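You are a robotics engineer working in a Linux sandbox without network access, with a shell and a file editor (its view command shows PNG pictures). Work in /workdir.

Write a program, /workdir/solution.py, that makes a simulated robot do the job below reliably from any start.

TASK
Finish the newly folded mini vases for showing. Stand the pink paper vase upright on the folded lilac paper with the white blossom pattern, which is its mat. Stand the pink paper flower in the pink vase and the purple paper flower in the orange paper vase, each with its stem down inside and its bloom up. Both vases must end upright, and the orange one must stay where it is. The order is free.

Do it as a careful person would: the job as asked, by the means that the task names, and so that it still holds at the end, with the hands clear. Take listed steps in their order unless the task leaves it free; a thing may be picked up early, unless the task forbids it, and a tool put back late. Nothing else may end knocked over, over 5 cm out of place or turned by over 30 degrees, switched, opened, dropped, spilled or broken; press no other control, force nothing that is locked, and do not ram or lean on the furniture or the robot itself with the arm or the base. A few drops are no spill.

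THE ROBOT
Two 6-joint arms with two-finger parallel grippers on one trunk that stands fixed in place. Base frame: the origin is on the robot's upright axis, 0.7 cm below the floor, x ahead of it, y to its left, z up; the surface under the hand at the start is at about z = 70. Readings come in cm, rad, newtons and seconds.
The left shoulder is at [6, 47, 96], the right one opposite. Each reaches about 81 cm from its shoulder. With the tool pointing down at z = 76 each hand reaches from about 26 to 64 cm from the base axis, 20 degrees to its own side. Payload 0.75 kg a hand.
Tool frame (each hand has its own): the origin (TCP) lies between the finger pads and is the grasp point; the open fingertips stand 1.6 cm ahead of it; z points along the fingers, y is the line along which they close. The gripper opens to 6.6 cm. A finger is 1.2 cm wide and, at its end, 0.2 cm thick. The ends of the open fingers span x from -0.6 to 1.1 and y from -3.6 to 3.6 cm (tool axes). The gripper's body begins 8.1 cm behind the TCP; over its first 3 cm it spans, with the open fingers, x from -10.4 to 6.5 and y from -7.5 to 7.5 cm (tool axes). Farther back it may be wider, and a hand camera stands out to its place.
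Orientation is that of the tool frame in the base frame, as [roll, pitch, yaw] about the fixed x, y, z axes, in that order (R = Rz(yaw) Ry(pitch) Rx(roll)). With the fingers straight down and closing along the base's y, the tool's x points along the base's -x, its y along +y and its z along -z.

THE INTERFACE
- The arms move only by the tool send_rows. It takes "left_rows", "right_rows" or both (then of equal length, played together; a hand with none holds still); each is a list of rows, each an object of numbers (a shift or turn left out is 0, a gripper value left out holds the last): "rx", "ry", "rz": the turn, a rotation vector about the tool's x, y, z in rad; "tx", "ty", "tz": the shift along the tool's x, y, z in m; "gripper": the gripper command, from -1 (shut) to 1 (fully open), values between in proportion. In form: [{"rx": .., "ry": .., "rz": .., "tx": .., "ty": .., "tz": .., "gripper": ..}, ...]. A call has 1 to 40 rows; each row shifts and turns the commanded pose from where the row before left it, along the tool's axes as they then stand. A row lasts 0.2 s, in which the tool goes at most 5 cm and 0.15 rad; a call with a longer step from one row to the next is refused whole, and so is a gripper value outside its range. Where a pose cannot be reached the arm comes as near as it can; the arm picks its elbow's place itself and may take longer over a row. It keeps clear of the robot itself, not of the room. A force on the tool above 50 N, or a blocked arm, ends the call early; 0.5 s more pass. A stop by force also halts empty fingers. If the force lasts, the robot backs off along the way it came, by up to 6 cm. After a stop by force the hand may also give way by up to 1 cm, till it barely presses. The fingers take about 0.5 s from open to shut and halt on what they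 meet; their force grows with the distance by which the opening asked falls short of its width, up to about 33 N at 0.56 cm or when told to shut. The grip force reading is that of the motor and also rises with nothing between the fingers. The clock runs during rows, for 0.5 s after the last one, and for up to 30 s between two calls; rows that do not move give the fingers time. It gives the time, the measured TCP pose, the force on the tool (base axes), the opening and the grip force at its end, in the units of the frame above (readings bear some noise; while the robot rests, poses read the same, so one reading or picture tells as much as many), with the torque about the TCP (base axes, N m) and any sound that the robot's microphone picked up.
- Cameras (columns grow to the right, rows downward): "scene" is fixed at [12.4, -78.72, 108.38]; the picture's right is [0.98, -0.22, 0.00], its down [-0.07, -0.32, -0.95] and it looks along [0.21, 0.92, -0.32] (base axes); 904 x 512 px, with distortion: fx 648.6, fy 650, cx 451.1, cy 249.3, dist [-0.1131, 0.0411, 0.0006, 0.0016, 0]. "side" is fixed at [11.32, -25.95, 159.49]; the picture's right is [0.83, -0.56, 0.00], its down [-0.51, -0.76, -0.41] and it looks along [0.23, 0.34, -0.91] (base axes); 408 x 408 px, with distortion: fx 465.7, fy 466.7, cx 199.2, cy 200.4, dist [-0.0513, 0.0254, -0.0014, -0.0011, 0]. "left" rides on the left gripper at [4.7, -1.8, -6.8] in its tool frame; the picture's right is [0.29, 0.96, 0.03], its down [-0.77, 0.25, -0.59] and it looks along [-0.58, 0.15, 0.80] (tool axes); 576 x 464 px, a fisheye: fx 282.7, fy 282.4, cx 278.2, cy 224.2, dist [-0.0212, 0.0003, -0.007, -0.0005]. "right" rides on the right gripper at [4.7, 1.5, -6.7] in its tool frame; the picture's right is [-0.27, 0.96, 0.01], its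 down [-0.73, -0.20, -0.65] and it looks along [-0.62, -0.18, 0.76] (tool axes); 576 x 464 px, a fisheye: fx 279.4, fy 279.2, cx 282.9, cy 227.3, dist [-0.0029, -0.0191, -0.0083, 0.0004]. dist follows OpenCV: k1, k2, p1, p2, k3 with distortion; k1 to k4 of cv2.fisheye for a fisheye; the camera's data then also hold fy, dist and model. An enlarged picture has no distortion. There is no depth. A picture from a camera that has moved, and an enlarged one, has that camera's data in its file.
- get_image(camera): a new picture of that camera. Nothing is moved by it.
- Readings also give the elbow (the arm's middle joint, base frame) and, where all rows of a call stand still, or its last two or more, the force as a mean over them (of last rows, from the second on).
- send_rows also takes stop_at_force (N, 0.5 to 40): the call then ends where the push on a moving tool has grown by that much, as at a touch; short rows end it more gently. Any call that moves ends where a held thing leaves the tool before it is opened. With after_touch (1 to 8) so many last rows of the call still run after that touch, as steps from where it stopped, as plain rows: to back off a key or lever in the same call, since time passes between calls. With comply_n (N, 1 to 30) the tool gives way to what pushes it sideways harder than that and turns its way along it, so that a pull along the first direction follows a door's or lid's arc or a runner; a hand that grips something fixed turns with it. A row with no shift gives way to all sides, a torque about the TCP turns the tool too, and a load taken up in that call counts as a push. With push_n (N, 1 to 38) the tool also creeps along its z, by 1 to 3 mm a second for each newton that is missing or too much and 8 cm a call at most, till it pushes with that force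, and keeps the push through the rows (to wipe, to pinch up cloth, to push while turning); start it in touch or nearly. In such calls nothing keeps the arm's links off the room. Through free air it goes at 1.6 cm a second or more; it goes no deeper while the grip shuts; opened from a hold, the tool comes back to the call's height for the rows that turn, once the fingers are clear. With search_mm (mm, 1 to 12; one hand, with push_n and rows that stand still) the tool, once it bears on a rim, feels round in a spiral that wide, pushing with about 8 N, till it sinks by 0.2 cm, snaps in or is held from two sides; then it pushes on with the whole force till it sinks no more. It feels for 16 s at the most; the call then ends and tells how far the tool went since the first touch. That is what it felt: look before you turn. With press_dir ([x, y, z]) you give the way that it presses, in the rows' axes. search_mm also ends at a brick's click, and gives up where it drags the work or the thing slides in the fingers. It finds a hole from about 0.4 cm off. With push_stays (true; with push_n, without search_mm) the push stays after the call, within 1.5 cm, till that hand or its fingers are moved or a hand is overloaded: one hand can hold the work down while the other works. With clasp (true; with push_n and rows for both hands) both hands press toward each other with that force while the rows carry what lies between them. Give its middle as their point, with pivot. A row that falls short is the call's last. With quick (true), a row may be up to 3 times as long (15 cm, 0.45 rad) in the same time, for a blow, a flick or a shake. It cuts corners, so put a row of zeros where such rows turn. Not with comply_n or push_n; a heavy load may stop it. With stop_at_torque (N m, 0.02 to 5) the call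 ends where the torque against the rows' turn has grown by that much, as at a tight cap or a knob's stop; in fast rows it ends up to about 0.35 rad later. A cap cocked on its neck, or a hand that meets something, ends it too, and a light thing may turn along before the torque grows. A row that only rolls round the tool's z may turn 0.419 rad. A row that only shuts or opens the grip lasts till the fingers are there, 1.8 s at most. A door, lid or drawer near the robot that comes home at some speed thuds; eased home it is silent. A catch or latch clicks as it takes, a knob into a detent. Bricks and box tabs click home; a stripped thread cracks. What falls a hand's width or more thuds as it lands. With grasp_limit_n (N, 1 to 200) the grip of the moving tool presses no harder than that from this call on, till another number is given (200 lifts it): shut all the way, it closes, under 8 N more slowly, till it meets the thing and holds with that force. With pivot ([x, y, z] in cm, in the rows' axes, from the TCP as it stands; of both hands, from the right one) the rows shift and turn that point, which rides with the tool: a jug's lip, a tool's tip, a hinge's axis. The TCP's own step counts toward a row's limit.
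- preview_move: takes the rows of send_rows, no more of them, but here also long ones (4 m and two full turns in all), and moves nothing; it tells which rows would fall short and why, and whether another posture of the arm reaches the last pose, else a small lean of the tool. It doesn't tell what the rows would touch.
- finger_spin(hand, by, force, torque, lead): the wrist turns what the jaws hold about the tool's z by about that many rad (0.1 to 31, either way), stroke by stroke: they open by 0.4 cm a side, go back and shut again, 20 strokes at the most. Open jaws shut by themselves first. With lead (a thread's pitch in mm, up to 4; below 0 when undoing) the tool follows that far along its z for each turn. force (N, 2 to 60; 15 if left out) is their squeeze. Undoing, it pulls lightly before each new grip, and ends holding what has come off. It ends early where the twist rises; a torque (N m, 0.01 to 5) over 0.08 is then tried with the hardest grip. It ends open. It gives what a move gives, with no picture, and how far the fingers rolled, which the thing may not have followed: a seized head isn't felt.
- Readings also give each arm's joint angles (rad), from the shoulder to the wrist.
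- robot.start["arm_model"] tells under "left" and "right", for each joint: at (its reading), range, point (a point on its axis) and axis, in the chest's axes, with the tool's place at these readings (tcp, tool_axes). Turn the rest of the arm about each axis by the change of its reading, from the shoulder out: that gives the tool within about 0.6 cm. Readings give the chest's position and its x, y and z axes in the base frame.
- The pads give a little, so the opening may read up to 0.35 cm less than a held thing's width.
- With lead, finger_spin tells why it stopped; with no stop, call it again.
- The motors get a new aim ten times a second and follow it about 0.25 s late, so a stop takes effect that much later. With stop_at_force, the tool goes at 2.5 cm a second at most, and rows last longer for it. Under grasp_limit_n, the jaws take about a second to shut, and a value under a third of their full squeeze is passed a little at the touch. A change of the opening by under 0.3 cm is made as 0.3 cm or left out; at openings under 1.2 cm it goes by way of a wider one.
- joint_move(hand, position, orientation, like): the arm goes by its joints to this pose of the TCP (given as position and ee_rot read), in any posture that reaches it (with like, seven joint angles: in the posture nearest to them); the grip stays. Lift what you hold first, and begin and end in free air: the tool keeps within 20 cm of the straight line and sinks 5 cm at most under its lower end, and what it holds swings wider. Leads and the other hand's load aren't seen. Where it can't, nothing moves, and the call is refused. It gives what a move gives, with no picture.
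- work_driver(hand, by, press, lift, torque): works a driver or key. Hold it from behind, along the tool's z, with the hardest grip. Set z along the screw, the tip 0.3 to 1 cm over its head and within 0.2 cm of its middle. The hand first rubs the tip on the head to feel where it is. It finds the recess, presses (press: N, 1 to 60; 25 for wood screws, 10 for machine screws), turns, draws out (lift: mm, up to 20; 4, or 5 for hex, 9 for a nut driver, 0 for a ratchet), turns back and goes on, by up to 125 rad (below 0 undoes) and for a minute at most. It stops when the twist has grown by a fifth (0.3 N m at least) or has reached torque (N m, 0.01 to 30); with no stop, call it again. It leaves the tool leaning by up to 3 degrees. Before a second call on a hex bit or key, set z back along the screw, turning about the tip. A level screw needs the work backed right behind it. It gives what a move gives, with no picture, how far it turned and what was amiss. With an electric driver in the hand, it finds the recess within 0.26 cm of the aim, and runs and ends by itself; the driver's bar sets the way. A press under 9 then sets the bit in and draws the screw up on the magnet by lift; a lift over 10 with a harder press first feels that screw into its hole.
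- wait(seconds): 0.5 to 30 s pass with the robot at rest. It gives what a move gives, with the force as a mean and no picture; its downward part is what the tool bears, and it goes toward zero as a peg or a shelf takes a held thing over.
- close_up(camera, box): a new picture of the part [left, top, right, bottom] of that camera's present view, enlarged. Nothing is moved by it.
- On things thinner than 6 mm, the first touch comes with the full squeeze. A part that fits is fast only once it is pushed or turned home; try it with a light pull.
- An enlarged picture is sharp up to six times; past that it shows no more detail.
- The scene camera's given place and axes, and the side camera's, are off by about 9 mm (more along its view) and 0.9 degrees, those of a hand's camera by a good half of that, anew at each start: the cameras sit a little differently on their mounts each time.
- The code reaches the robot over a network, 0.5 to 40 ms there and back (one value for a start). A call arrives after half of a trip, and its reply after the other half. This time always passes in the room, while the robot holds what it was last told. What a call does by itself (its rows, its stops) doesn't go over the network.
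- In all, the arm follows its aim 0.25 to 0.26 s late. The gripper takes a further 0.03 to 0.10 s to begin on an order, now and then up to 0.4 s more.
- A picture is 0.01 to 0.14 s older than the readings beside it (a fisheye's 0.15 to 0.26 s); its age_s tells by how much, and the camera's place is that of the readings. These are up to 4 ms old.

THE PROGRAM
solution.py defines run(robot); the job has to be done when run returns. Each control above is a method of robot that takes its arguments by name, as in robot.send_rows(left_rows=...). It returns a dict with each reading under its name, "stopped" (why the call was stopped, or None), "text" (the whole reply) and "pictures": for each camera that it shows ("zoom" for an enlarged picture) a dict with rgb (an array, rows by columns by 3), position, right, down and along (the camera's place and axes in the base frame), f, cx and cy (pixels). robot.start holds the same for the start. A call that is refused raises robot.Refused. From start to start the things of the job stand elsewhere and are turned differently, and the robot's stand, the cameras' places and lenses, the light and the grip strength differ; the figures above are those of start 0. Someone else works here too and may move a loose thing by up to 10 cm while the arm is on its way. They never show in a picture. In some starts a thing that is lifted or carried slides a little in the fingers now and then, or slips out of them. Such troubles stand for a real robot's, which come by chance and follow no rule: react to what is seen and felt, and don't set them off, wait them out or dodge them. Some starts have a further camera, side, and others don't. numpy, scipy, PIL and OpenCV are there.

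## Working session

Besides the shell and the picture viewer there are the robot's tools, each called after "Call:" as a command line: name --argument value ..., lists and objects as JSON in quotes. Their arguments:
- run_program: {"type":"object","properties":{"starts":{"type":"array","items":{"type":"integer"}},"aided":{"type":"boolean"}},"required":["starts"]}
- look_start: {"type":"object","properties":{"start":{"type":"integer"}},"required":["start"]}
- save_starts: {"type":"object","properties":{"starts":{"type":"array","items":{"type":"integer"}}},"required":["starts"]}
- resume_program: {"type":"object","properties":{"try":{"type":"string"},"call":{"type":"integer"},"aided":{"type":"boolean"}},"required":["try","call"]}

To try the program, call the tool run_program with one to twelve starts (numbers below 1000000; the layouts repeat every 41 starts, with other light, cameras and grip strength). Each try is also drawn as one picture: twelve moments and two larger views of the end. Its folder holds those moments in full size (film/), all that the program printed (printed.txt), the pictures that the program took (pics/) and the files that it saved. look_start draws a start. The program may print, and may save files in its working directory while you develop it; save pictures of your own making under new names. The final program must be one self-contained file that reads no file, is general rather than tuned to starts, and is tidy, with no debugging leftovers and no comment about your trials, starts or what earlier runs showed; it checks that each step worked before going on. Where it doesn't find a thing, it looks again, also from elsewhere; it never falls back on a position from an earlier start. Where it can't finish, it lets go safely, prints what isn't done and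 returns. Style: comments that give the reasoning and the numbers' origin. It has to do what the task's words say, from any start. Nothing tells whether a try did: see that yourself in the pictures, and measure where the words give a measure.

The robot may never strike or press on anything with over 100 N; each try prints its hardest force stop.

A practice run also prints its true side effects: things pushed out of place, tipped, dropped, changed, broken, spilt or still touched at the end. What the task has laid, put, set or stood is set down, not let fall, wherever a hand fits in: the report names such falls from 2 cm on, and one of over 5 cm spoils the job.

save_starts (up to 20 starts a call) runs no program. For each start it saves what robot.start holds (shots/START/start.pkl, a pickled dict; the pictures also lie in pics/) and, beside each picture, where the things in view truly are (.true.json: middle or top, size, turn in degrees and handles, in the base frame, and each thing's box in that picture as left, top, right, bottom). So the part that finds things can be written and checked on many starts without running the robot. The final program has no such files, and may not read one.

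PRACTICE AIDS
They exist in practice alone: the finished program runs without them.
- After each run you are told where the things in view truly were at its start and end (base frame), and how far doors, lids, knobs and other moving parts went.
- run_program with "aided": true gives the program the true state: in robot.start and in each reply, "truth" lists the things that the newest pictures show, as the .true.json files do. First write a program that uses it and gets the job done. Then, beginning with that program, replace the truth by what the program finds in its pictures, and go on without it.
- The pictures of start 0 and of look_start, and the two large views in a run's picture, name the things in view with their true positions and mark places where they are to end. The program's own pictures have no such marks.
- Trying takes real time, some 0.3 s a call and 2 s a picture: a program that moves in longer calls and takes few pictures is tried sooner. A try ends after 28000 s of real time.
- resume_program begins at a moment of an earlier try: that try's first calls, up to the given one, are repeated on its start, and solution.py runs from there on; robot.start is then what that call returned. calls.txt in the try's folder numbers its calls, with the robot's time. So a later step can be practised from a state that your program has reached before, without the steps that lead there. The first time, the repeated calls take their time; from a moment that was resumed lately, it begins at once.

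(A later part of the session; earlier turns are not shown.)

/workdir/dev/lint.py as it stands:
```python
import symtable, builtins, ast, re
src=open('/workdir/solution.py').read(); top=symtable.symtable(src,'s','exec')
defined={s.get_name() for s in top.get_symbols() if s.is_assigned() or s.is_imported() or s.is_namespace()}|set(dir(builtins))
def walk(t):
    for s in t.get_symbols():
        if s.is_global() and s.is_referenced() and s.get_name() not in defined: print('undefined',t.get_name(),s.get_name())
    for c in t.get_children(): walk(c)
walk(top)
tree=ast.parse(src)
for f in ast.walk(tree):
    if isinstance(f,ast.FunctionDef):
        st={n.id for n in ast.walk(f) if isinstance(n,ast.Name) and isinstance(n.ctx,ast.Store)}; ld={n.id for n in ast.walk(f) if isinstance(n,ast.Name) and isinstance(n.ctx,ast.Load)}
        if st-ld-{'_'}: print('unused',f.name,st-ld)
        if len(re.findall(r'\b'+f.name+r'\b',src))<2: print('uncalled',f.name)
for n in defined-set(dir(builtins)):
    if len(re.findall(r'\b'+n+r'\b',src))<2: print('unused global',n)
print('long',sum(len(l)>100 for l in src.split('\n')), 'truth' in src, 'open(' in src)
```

Call:
run_program --starts '[212,213,214,215,216,217,218,219,220,221,222,223]'

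```text
start 212: the program ran to its end; ended at 311 s after 310 calls; force stops 0; side effects: none; picture: runs/058_start212/film.png
truly, at the start (base frame, cm): pink paper vase middle [29.7, -0.2, 73.5], turned -42.0 degrees; lilac blossom paper middle [53.9, -3.6, 71.1], its own corners [[58.2, 3.1, 70.9], [56.5, -11.2, 70.9], [56.5, -11.2, 71.0], [58.2, 3.1, 71.0]], 51% lying open; purple paper flower middle [40.9, 11.1, 71.4], turned 69.0 degrees; orange paper vase top [35.1, 15.7, 71.1], turned 46.0 degrees; pink paper flower middle [32.2, -18.4, 71.4], turned -162.0 degrees; pink paper vase top [29.7, -0.2, 71.1], turned -42.0 degrees; orange paper vase middle [35.1, 15.7, 73.5], turned 46.0 degrees; cotton swab middle [58.6, 9.1, 74.4], turned -164.0 degrees; cotton swab middle [58.6, 7.9, 74.9], turned -47.0 degrees; cotton swab middle [58.5, 8.3, 74.5], turned -72.0 degrees; cotton swab middle [58.9, 7.8, 74.4], turned -156.0 degrees; cotton swab middle [59.1, 7.7, 74.5], turned -103.0 degrees; cotton swab middle [59.2, 8.1, 74.4], turned -84.0 degrees; cotton swab middle [59.5, 8.3, 74.5], turned -144.0 degrees; cotton swab middle [59.3, 8.2, 74.2], turned -115.0 degrees; cotton swab middle [59.3, 8.0, 74.2], turned -90.0 degrees
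truly, at the end (base frame, cm): pink paper vase middle [53.8, -3.8, 73.6], turned -81.0 degrees; lilac blossom paper middle [53.9, -3.6, 71.0], its own corners [[58.1, 3.1, 70.9], [56.6, -11.1, 70.9], [56.6, -11.1, 71.0], [58.1, 3.1, 71.0]], 51% lying open; purple paper flower middle [35.4, 15.1, 75.4], turned -81.0 degrees; orange paper vase top [35.1, 15.7, 71.1], turned 46.0 degrees; pink paper flower middle [54.2, -4.1, 75.6], turned -42.0 degrees; pink paper vase top [53.8, -3.8, 71.2], turned -81.0 degrees; red origami paper middle [53.7, 40.6, 71.0], its own corners [[46.9, 48.1, 70.9], [46.3, 33.8, 71.2], [60.6, 33.1, 70.9], [61.2, 47.4, 71.2]], 100% lying open; orange paper vase middle [35.1, 15.7, 73.5], turned 46.0 degrees
truly, parts that move: ink pad lid turns from 0 (shut) to 120 (open) degrees: -0 at the start, -0 to -0 on the way, -0 at the end
Both vases are ready for showing.

start 213: the program ran to its end; ended at 335 s after 358 calls; force stops 0; side effects: none; picture: runs/058_start213/film.png
truly, at the start (base frame, cm): pink paper vase middle [43.7, -32.0, 79.8], turned 176.0 degrees; lilac blossom paper middle [68.7, -37.3, 77.2], its own corners [[71.7, -29.3, 77.1], [73.1, -44.6, 77.1], [73.1, -44.6, 77.1], [71.7, -29.3, 77.1]], 51% lying open; purple paper flower middle [35.5, -11.7, 77.6], turned -176.0 degrees; orange paper vase top [45.1, -3.5, 77.3], turned -133.0 degrees; pink paper flower middle [56.2, -51.8, 77.6], turned -108.0 degrees; pink paper vase top [43.7, -32.0, 77.3], turned 176.0 degrees; orange paper vase middle [45.1, -3.5, 79.8], turned -133.0 degrees; red origami paper middle [58.9, 9.2, 77.1], its own corners [[50.1, 15.6, 77.1], [52.5, 0.4, 77.4], [67.7, 2.8, 77.1], [65.3, 18.0, 77.4]],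 100% lying open
truly, at the end (base frame, cm): pink paper vase middle [68.4, -37.4, 79.9], turned -102.0 degrees; lilac blossom paper middle [68.7, -37.3, 77.2], its own corners [[71.7, -29.3, 77.1], [73.0, -44.6, 77.1], [73.0, -44.6, 77.1], [71.7, -29.3, 77.2]], 51% lying open; purple paper flower middle [45.7, -3.3, 81.8], turned 10.0 degrees; orange paper vase top [45.1, -3.5, 77.3], turned -134.0 degrees; pink paper flower middle [68.9, -37.4, 82.3], turned -10.0 degrees; pink paper vase top [68.3, -37.4, 77.4], turned -102.0 degrees; orange paper vase middle [45.1, -3.5, 79.8], turned -134.0 degrees
truly, parts that move: ink pad lid turns from 0 (shut) to 120 (open) degrees: -0 at the start, -0 to -0 on the way, -0 at the end
Setback: the pink flower is no longer where it was.
Both vases are ready for showing.

start 214: the program ran to its end; ended at 274 s after 301 calls; force stops 0; side effects: none; picture: runs/058_start214/film.png
truly, at the start (base frame, cm): pink paper vase middle [40.2, -11.2, 72.2], turned -164.0 degrees; lilac blossom paper middle [50.4, -7.4, 69.8], its own corners [[53.8, -0.5, 69.7], [53.8, -14.4, 69.7], [53.7, -14.4, 69.7], [53.7, -0.5, 69.7]], 51% lying open; purple paper flower middle [23.0, 15.1, 70.2], turned -33.0 degrees; orange paper vase top [49.9, 16.3, 69.9], turned -43.0 degrees; pink paper flower middle [36.2, -23.5, 70.2], turned 37.0 degrees; pink paper vase top [40.2, -11.2, 69.9], turned -164.0 degrees; orange paper vase middle [49.9, 16.3, 72.2], turned -43.0 degrees; cotton swab middle [57.5, 7.5, 73.8], turned -56.0 degrees; cotton swab middle [57.4, 7.9, 73.4], turned -82.0 degrees; cotton swab middle [57.6, 7.6, 73.5], turned -9.0 degrees; cotton swab middle [57.6, 7.8, 73.4], turned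 -125.0 degrees; cotton swab middle [57.7, 8.7, 73.4], turned -173.0 degrees; cotton swab middle [57.8, 8.5, 73.4], turned -55.0 degrees; cotton swab middle [58.0, 8.1, 73.5], turned -141.0 degrees; cotton swab middle [57.8, 7.3, 73.3], turned -165.0 degrees; cotton swab middle [58.4, 8.1, 73.5], turned -85.0 degrees
truly, at the end (base frame, cm): pink paper vase middle [50.1, -7.5, 72.3], turned -108.0 degrees; lilac blossom paper middle [50.4, -7.4, 69.8], its own corners [[53.8, -0.5, 69.7], [53.7, -14.4, 69.7], [53.7, -14.4, 69.8], [53.8, -0.5, 69.8]], 51% lying open; purple paper flower middle [50.2, 15.8, 74.3], turned -54.0 degrees; orange paper vase top [49.9, 16.3, 69.9], turned -44.0 degrees; pink paper flower middle [49.7, -7.0, 74.1], turned 121.0 degrees; pink paper vase top [50.1, -7.5, 69.9], turned -108.0 degrees; bone folder middle [42.9, -38.4, 70.0], turned -9.0 degrees; wooden plaque middle [39.6, -47.5, 69.9], turned -57.0 degrees; red origami paper middle [45.3, 35.2, 69.7], its own corners [[37.8, 41.7, 69.7], [38.8, 27.8, 70.0], [52.7, 28.8, 69.7], [51.7, 42.7, 70.0]], 100% lying open
truly, parts that move: ink pad lid turns from 0 (shut) to 120 (open) degrees: -0 at the start, -0 to -0 on the way, -0 at the end
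Both vases are ready for showing.

start 215: the program ran to its end; ended at 283 s after 306 calls; force stops 0; side effects: none; picture: runs/058_start215/film.png
truly, at the start (base frame, cm): pink paper vase middle [30.4, -31.7, 82.9], turned -108.0 degrees; lilac blossom paper middle [70.4, -24.6, 80.2], its own corners [[75.1, -17.1, 80.1], [73.4, -33.0, 80.1], [73.4, -33.0, 80.1], [75.1, -17.1, 80.1]], 51% lying open; purple paper flower middle [34.4, -11.3, 80.6], turned -56.0 degrees; orange paper vase top [51.4, 0.0, 80.3], turned 83.0 degrees; pink paper flower middle [46.9, -44.5, 80.6], turned 20.0 degrees; pink paper vase top [30.4, -31.7, 80.3], turned -108.0 degrees; green origami paper middle [72.6, 46.6, 80.1], its own corners [[66.3, 56.0, 80.5], [63.2, 40.3, 80.1], [78.9, 37.2, 80.4], [82.0, 53.0, 80.1]], 100% lying open; red origami paper middle [69.8, 24.9, 80.1], its own corners [[62.0, 33.2, 80.1], [61.5, 17.2, 80.4], [77.5, 16.6, 80.1], [78.0, 32.6, 80.4]], 100% lying open
truly, at the end (base frame, cm): pink paper vase middle [69.9, -25.0, 83.0], turned 57.0 degrees; lilac blossom paper middle [70.4, -24.6, 80.2], its own corners [[75.1, -17.1, 80.1], [73.4, -33.0, 80.1], [73.4, -33.0, 80.2], [75.1, -17.1, 80.1]], 51% lying open; purple paper flower middle [51.4, 0.5, 85.4], turned 84.0 degrees; orange paper vase top [51.4, 0.0, 80.3], turned 83.0 degrees; pink paper flower middle [69.5, -24.3, 85.1], turned 107.0 degrees; pink paper vase top [69.9, -25.0, 80.4], turned 57.0 degrees
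Both vases are ready for showing.

start 216: the program ran to its end; ended at 294 s after 305 calls; force stops 0; side effects: none; picture: runs/058_start216/film.png
truly, at the start (base frame, cm): pink paper vase middle [39.5, 15.7, 82.2], turned 21.0 degrees; lilac blossom paper middle [67.5, 15.7, 79.6], its own corners [[70.7, 23.9, 79.5], [71.9, 8.1, 79.5], [71.9, 8.1, 79.5], [70.6, 23.9, 79.5]], 51% lying open; purple paper flower middle [33.3, 31.4, 80.0], turned -48.0 degrees; orange paper vase top [63.4, 44.3, 79.7], turned -67.0 degrees; pink paper flower middle [47.6, 6.2, 80.0], turned 77.0 degrees; pink paper vase top [39.5, 15.7, 79.7], turned 21.0 degrees; orange paper vase middle [63.4, 44.3, 82.2], turned -67.0 degrees; cotton swab middle [67.7, 38.4, 83.7], turned -117.0 degrees; bone folder middle [58.1, -16.3, 79.8], turned -61.0 degrees; cotton swab middle [68.0, 38.3, 83.7], turned 1.0 degrees; cotton swab middle [68.3, 39.0, 83.8], turned -4.0 degrees; red origami paper middle [57.8, 63.8, 79.5], its own corners [[48.7, 70.5, 79.5], [51.1, 54.8, 79.8], [66.8, 57.1, 79.5], [64.4, 72.8, 79.8]], 100% lying open; cotton swab middle [68.3, 37.6, 83.8], turned -26.0 degrees; cotton swab middle [68.8, 37.3, 84.2], turned -1.0 degrees; cotton swab middle [68.8, 38.6, 83.8], turned -29.0 degrees; cotton swab middle [68.8, 38.2, 83.8], turned -83.0 degrees
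truly, at the end (base frame, cm): pink paper vase middle [67.6, 15.6, 82.4], turned -69.0 degrees; lilac blossom paper middle [67.5, 15.7, 79.6], its own corners [[70.7, 23.9, 79.5], [71.9, 8.1, 79.5], [71.9, 8.1, 79.5], [70.7, 23.9, 79.5]], 51% lying open; purple paper flower middle [63.7, 44.5, 84.7], turned 35.0 degrees; orange paper vase top [63.4, 44.3, 79.7], turned -67.0 degrees; pink paper flower middle [68.2, 15.6, 84.8], turned 10.0 degrees; pink paper vase top [67.5, 15.5, 79.8], turned -69.0 degrees; orange paper vase middle [63.4, 44.3, 82.2], turned -67.0 degrees; cotton swab middle [67.7, 38.4, 83.7], turned -117.0 degrees; red origami paper middle [57.8, 63.8, 79.5], its own corners [[48.7, 70.5, 79.5], [51.1, 54.8, 79.8], [66.8, 57.1, 79.5], [64.4, 72.8, 79.8]], 100% lying open
Both vases are ready for showing.

start 217: the program ran to its end; ended at 449 s after 470 calls; force stops 0; side effects: none; picture: runs/058_start217/film.png
truly, at the start (base frame, cm): pink paper vase middle [28.2, -0.1, 74.9], turned -130.0 degrees; lilac blossom paper middle [54.4, -4.8, 72.5], its own corners [[58.4, 2.2, 72.3], [57.4, -12.4, 72.3], [57.4, -12.4, 72.4], [58.4, 2.2, 72.4]], 51% lying open; purple paper flower middle [25.8, 16.2, 72.8], turned -175.0 degrees; orange paper vase top [52.2, 22.0, 72.5], turned -162.0 degrees; pink paper flower middle [46.6, -14.8, 72.8], turned 86.0 degrees; pink paper vase top [28.2, -0.1, 72.5], turned -130.0 degrees; orange paper vase middle [52.2, 22.0, 74.9], turned -162.0 degrees; cotton swab middle [58.4, 15.3, 76.6], turned -47.0 degrees; cotton swab middle [58.4, 16.6, 76.2], turned -164.0 degrees; cotton swab middle [58.5, 16.4, 76.2], turned -45.0 degrees; cotton swab middle [58.5, 15.7, 76.2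], turned -116.0 degrees; cotton swab middle [58.5, 15.5, 76.3], turned 0.0 degrees; cotton swab middle [58.8, 16.0, 76.3], turned -132.0 degrees; bone folder middle [43.9, -30.4, 72.6], turned -27.0 degrees; cotton swab middle [59.0, 15.8, 76.2], turned -129.0 degrees; cotton swab middle [59.2, 16.7, 76.2], turned -50.0 degrees
truly, at the end (base frame, cm): pink paper vase middle [54.2, -4.9, 75.0], turned 166.0 degrees; lilac blossom paper middle [54.4, -4.8, 72.4], its own corners [[58.5, 2.1, 72.3], [57.3, -12.4, 72.3], [57.3, -12.4, 72.4], [58.5, 2.1, 72.4]], 51% lying open; purple paper flower middle [52.7, 21.9, 77.2], turned 16.0 degrees; orange paper vase top [52.2, 22.0, 72.5], turned -162.0 degrees; pink paper flower middle [54.7, -4.4, 76.9], turned 35.0 degrees; pink paper vase top [54.1, -4.9, 72.6], turned 166.0 degrees; bone folder middle [43.9, -30.4, 72.6], turned -27.0 degrees; wooden plaque middle [37.9, -45.7, 72.5], turned -88.0 degrees; orange paper vase middle [52.2, 22.0, 74.9], turned -162.0 degrees; red origami paper middle [52.1, 40.2, 72.4], its own corners [[44.8, 47.4, 72.3], [44.8, 32.9, 72.7], [59.4, 32.9, 72.3], [59.4, 47.4, 72.7]], 100% lying open
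Setback: the pink flower is no longer where it was.
Both vases are ready for showing.

start 218: the program ran to its end; ended at 325 s after 347 calls; force stops 0; side effects: none; picture: runs/058_start218/film.png
truly, at the start (base frame, cm): pink paper vase middle [27.8, 3.4, 72.0], turned 57.0 degrees; lilac blossom paper middle [50.5, -19.9, 69.3], its own corners [[57.5, -16.6, 69.2], [48.8, -27.5, 69.2], [48.8, -27.5, 69.2], [57.5, -16.5, 69.2]], 51% lying open; purple paper flower middle [50.1, 1.4, 69.7], turned 179.0 degrees; orange paper vase top [50.4, 14.9, 69.4], turned 103.0 degrees; pink paper flower middle [34.3, -23.4, 69.7], turned -73.0 degrees; pink paper vase top [27.8, 3.4, 69.4], turned 57.0 degrees; orange paper vase middle [50.4, 14.9, 72.0], turned 103.0 degrees; yellow paper flower middle [63.3, -11.9, 74.1], turned -177.0 degrees; bone folder middle [32.7, -37.9, 69.5], turned -82.0 degrees; cotton swab middle [58.0, -6.1, 72.7], turned -149.0 degrees; cotton swab middle [58.6, -6.2, 72.7], turned -122.0 degrees; cotton swab middle [58.8, -6.0, 72.7], turned 119.0 degrees; cotton swab middle [59.0, -6.8, 72.7], turned -127.0 degrees; beige paper flower middle [64.5, -11.1, 74.3], turned 178.0 degrees; red paper vase middle [58.1, -6.7, 71.2], turned 177.0 degrees; green and blue paper vase middle [62.7, -10.9, 72.1], turned -178.0 degrees
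truly, at the end (base frame, cm): pink paper vase middle [50.4, -19.8, 72.1], turned -56.0 degrees; lilac blossom paper middle [50.5, -19.9, 69.3], its own corners [[57.5, -16.6, 69.2], [48.7, -27.5, 69.2], [48.7, -27.5, 69.2], [57.5, -16.6, 69.2]], 51% lying open; purple paper flower middle [51.3, 14.7, 74.0], turned -29.0 degrees; orange paper vase top [50.7, 14.9, 69.4], turned 103.0 degrees; pink paper flower middle [51.2, -20.2, 74.0], turned -23.0 degrees; pink paper vase top [50.3, -19.7, 69.5], turned -56.0 degrees; bone folder middle [32.7, -37.9, 69.5], turned -82.0 degrees; wooden plaque middle [15.0, -43.5, 69.4], turned -127.0 degrees; eraser middle [30.2, -51.3, 69.7], turned -97.0 degrees
Both vases are ready for showing.

start 219: the program ran to its end; ended at 278 s after 328 calls; force stops 0; side effects: none; picture: runs/058_start219/film.png
truly, at the start (base frame, cm): pink paper vase middle [40.3, -1.9, 74.0], turned 40.0 degrees; lilac blossom paper middle [55.2, -8.9, 71.4], its own corners [[59.4, -2.3, 71.3], [57.8, -16.3, 71.3], [57.8, -16.3, 71.3], [59.4, -2.3, 71.3]], 51% lying open; purple paper flower middle [37.9, 20.7, 71.8], turned -109.0 degrees; orange paper vase top [47.4, 1.4, 71.5], turned 144.0 degrees; pink paper flower middle [26.5, -14.5, 71.8], turned 34.0 degrees; pink paper vase top [40.3, -1.9, 71.5], turned 40.0 degrees; orange paper vase middle [47.4, 1.4, 74.0], turned 144.0 degrees; cotton swab middle [60.6, 13.0, 74.8], turned -150.0 degrees; cotton swab middle [60.9, 11.9, 75.1], turned -33.0 degrees; cotton swab middle [60.8, 12.8, 74.8], turned -31.0 degrees; cotton swab middle [60.9, 12.2, 74.8], turned -102.0 degrees; cotton swab middle [60.9, 12.0, 74.8], turned 14.0 degrees; cotton swab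 middle [61.1, 12.6, 74.8], turned -118.0 degrees; bone folder middle [53.5, -38.4, 71.6], turned 7.0 degrees; cotton swab middle [61.3, 13.2, 74.8], turned -36.0 degrees; cotton swab middle [61.3, 12.4, 74.8], turned -115.0 degrees
truly, at the end (base frame, cm): pink paper vase middle [54.8, -9.4, 74.1], turned 62.0 degrees; lilac blossom paper middle [55.2, -8.9, 71.4], its own corners [[59.4, -2.3, 71.3], [57.8, -16.3, 71.3], [57.8, -16.3, 71.4], [59.4, -2.3, 71.4]], 51% lying open; purple paper flower middle [48.2, 1.3, 75.9], turned -2.0 degrees; orange paper vase top [47.4, 1.4, 71.5], turned 145.0 degrees; pink paper flower middle [54.8, -8.6, 76.0], turned 94.0 degrees; pink paper vase top [54.7, -9.4, 71.6], turned 62.0 degrees; wooden plaque middle [38.8, -44.7, 71.5], turned -140.0 degrees
truly, parts that move: ink pad lid turns from 0 (shut) to 120 (open) degrees: -0 at the start, -0 to -0 on the way, -0 at the end
Setback: the pink flower is no longer where it was.
Both vases are ready for showing.

start 220: the program ran to its end; ended at 400 s after 429 calls; force stops 0; side effects: none; picture: runs/058_start220/film.png
truly, at the start (base frame, cm): pink paper vase middle [55.3, -31.1, 84.7], turned 136.0 degrees; lilac blossom paper middle [70.5, -43.9, 81.6], its own corners [[75.3, -36.4, 81.5], [73.3, -52.4, 81.5], [73.3, -52.4, 81.5], [75.3, -36.4, 81.5]], 51% lying open; purple paper flower middle [46.6, -24.4, 82.1], turned -79.0 degrees; orange paper vase top [68.2, -14.3, 81.7], turned -100.0 degrees; pink paper flower middle [69.9, -59.7, 82.1], turned -60.0 degrees; pink paper vase top [55.3, -31.1, 81.7], turned 136.0 degrees
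truly, at the end (base frame, cm): pink paper vase middle [70.5, -44.0, 84.8], turned 143.0 degrees; lilac blossom paper middle [70.5, -43.9, 81.5], its own corners [[75.3, -36.4, 81.5], [73.3, -52.4, 81.5], [73.3, -52.4, 81.5], [75.3, -36.4, 81.5]], 51% lying open; purple paper flower middle [68.7, -14.1, 87.0], turned 25.0 degrees; orange paper vase top [67.9, -14.4, 81.7], turned -98.0 degrees; pink paper flower middle [71.3, -43.7, 87.1], turned 9.0 degrees; pink paper vase top [70.5, -44.0, 81.8], turned 143.0 degrees
Both vases are ready for showing.

start 221: the program ran to its end; ended at 295 s after 311 calls; force stops 0; side effects: none; picture: runs/058_start221/film.png
truly, at the start (base frame, cm): pink paper vase middle [42.5, -3.2, 80.2], turned -63.0 degrees; lilac blossom paper middle [67.6, -15.0, 77.5], its own corners [[71.2, -7.2, 77.4], [71.4, -22.7, 77.4], [71.3, -22.7, 77.4], [71.2, -7.2, 77.4]], 51% lying open; purple paper flower middle [44.8, 7.9, 78.0], turned 53.0 degrees; orange paper vase top [53.0, 18.3, 77.6], turned 0.0 degrees; pink paper flower middle [43.8, -13.7, 78.0], turned -127.0 degrees; pink paper vase top [42.5, -3.2, 77.6], turned -63.0 degrees; orange paper vase middle [53.0, 18.3, 80.2], turned 0.0 degrees; bone folder middle [56.0, -45.4, 77.7], turned -53.0 degrees; red origami paper middle [61.3, 32.4, 77.4], its own corners [[52.9, 39.5, 77.4], [54.2, 24.1, 77.7], [69.6, 25.3, 77.4], [68.3, 40.8, 77.7]], 100% lying open; cotton swab middle [70.7, 13.8, 81.3], turned -57.0 degrees; cotton swab middle [70.7, 14.7, 81.3], turned -149.0 degrees; cotton swab middle [71.0, 13.4, 81.7], turned -32.0 degrees; cotton swab middle [70.8, 14.4, 81.3], turned -30.0 degrees; cotton swab middle [70.9, 13.8, 81.3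], turned -101.0 degrees; cotton swab middle [71.0, 13.5, 81.3], turned 15.0 degrees; cotton swab middle [71.2, 14.2, 81.3], turned -117.0 degrees
truly, at the end (base frame, cm): pink paper vase middle [67.3, -15.2, 80.3], turned -15.0 degrees; lilac blossom paper middle [67.6, -15.0, 77.5], its own corners [[71.2, -7.2, 77.4], [71.4, -22.7, 77.4], [71.4, -22.7, 77.5], [71.2, -7.2, 77.5]], 51% lying open; purple paper flower middle [53.6, 18.4, 82.5], turned -42.0 degrees; orange paper vase top [53.1, 18.7, 77.6], turned -3.0 degrees; pink paper flower middle [67.9, -14.7, 82.4], turned 36.0 degrees; pink paper vase top [67.2, -15.2, 77.7], turned -15.0 degrees; orange paper vase middle [53.1, 18.7, 80.2], turned -3.0 degrees; bone folder middle [56.0, -45.4, 77.7], turned -53.0 degrees
Both vases are ready for showing.

start 222: the program ran to its end; ended at 399 s after 398 calls; force stops 0; side effects: none; picture: runs/058_start222/film.png
truly, at the start (base frame, cm): pink paper vase middle [46.0, 8.0, 83.5], turned -35.0 degrees; lilac blossom paper middle [66.8, 15.0, 80.8], its own corners [[70.1, 23.2, 80.7], [71.1, 7.3, 80.7], [71.1, 7.3, 80.7], [70.1, 23.2, 80.7]], 51% lying open; purple paper flower middle [30.8, 29.8, 81.2], turned 174.0 degrees; orange paper vase top [37.9, 18.6, 80.8], turned -164.0 degrees; pink paper flower middle [41.2, -17.3, 81.2], turned 103.0 degrees; pink paper vase top [46.0, 8.0, 80.8], turned -35.0 degrees; orange paper vase middle [37.9, 18.6, 83.5], turned -164.0 degrees; bone folder middle [62.0, -12.5, 81.0], turned 14.0 degrees; cotton swab middle [63.4, 31.1, 85.1], turned -61.0 degrees; cotton swab middle [63.3, 31.5, 84.7], turned -87.0 degrees; cotton swab middle [63.5, 31.2, 84.7], turned -14.0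 degrees; cotton swab middle [63.5, 31.4, 84.7], turned -130.0 degrees; cotton swab middle [63.7, 32.4, 84.6], turned -178.0 degrees; cotton swab middle [63.8, 32.1, 84.6], turned -59.0 degrees; cotton swab middle [63.6, 30.9, 84.6], turned -170.0 degrees; cotton swab middle [63.8, 30.7, 84.7], turned -117.0 degrees
truly, at the end (base frame, cm): pink paper vase middle [66.4, 14.8, 83.6], turned -68.0 degrees; lilac blossom paper middle [66.8, 15.0, 80.7], its own corners [[70.1, 23.2, 80.7], [71.1, 7.3, 80.7], [71.1, 7.3, 80.7], [70.1, 23.2, 80.7]], 51% lying open; purple paper flower middle [38.3, 18.7, 86.0], turned 23.0 degrees; orange paper vase top [37.9, 18.6, 80.8], turned -164.0 degrees; pink paper flower middle [67.2, 14.7, 85.8], turned -3.0 degrees; pink paper vase top [66.3, 14.7, 81.0], turned -68.0 degrees; orange paper vase middle [37.9, 18.6, 83.5], turned -164.0 degrees; red origami paper middle [57.8, 63.5, 80.7], its own corners [[48.8, 70.4, 80.7], [50.9, 54.6, 81.0], [66.8, 56.7, 80.7], [64.6, 72.5, 81.0]], 100% lying open; cotton swab middle [63.3, 31.5, 84.7], turned -87.0 degrees; cotton swab middle [63.7, 32.4, 84.6], turned -178.0 degrees; cotton swab middle [63.4, 31.1, 85.1], turned -61.0 degrees; cotton swab middle [63.8, 32.1, 84.6], turned -59.0 degrees; cotton swab middle [63.5, 31.4, 84.7], turned -130.0 degrees; cotton swab middle [63.5, 31.2, 84.7], turned -14.0 degrees; cotton swab middle [63.9, 31.7, 84.7], turned -146.0 degrees; cotton swab middle [63.6, 30.9, 84.6], turned -170.0 degrees
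Both vases are ready for showing.

start 223: the program ran to its end; ended at 335 s after 362 calls; force stops 0; side effects: none; picture: runs/058_start223/film.png
truly, at the start (base frame, cm): pink paper vase middle [62.0, -16.4, 81.1], turned -38.0 degrees; lilac blossom paper middle [69.6, -19.5, 78.3], its own corners [[74.2, -12.2, 78.1], [72.5, -27.7, 78.1], [72.5, -27.7, 78.1], [74.2, -12.2, 78.1]], 51% lying open; purple paper flower middle [38.3, 12.6, 78.7], turned -167.0 degrees; orange paper vase top [65.6, 10.5, 78.3], turned 86.0 degrees; pink paper flower middle [53.7, -24.2, 78.7], turned -32.0 degrees; pink paper vase top [62.0, -16.4, 78.3], turned -38.0 degrees; orange paper vase middle [65.6, 10.5, 81.1], turned 86.0 degrees; red origami paper middle [69.1, 28.7, 78.1], its own corners [[61.7, 36.8, 78.1], [61.0, 21.2, 78.5], [76.6, 20.5, 78.1], [77.2, 36.1, 78.4]], 100% lying open
truly, at the end (base frame, cm): pink paper vase middle [69.3, -19.5, 81.2], turned -21.0 degrees; lilac blossom paper middle [69.6, -19.5, 78.2], its own corners [[74.2, -12.2, 78.1], [72.5, -27.7, 78.1], [72.5, -27.7, 78.2], [74.2, -12.2, 78.2]], 51% lying open; purple paper flower middle [66.1, 10.6, 83.5], turned -49.0 degrees; orange paper vase top [65.6, 11.0, 78.3], turned 80.0 degrees; pink paper flower middle [70.3, -19.4, 83.3], turned 12.0 degrees; pink paper vase top [69.2, -19.5, 78.4], turned -21.0 degrees
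Setback: the purple flower is no longer where it was.
Both vases are ready for showing.
```

```bash
cd /workdir && ls runs | tail -15 && python dev/lint.py; wc -l solution.py; md5sum solution.py; ls runs/058_start217
```

```text
055_start210
056_start210
057_start210
058_start212
058_start213
058_start214
058_start215
058_start216
058_start217
058_start218
058_start219
058_start220
058_start221
058_start222
058_start223
uncalled run
unused global run
long 0 False False
1636 solution.py
9e379c660c4f1d75b1d49b57ceb28160  solution.py
calls.txt
film
film.png
pics
printed.txt
solution.py
```

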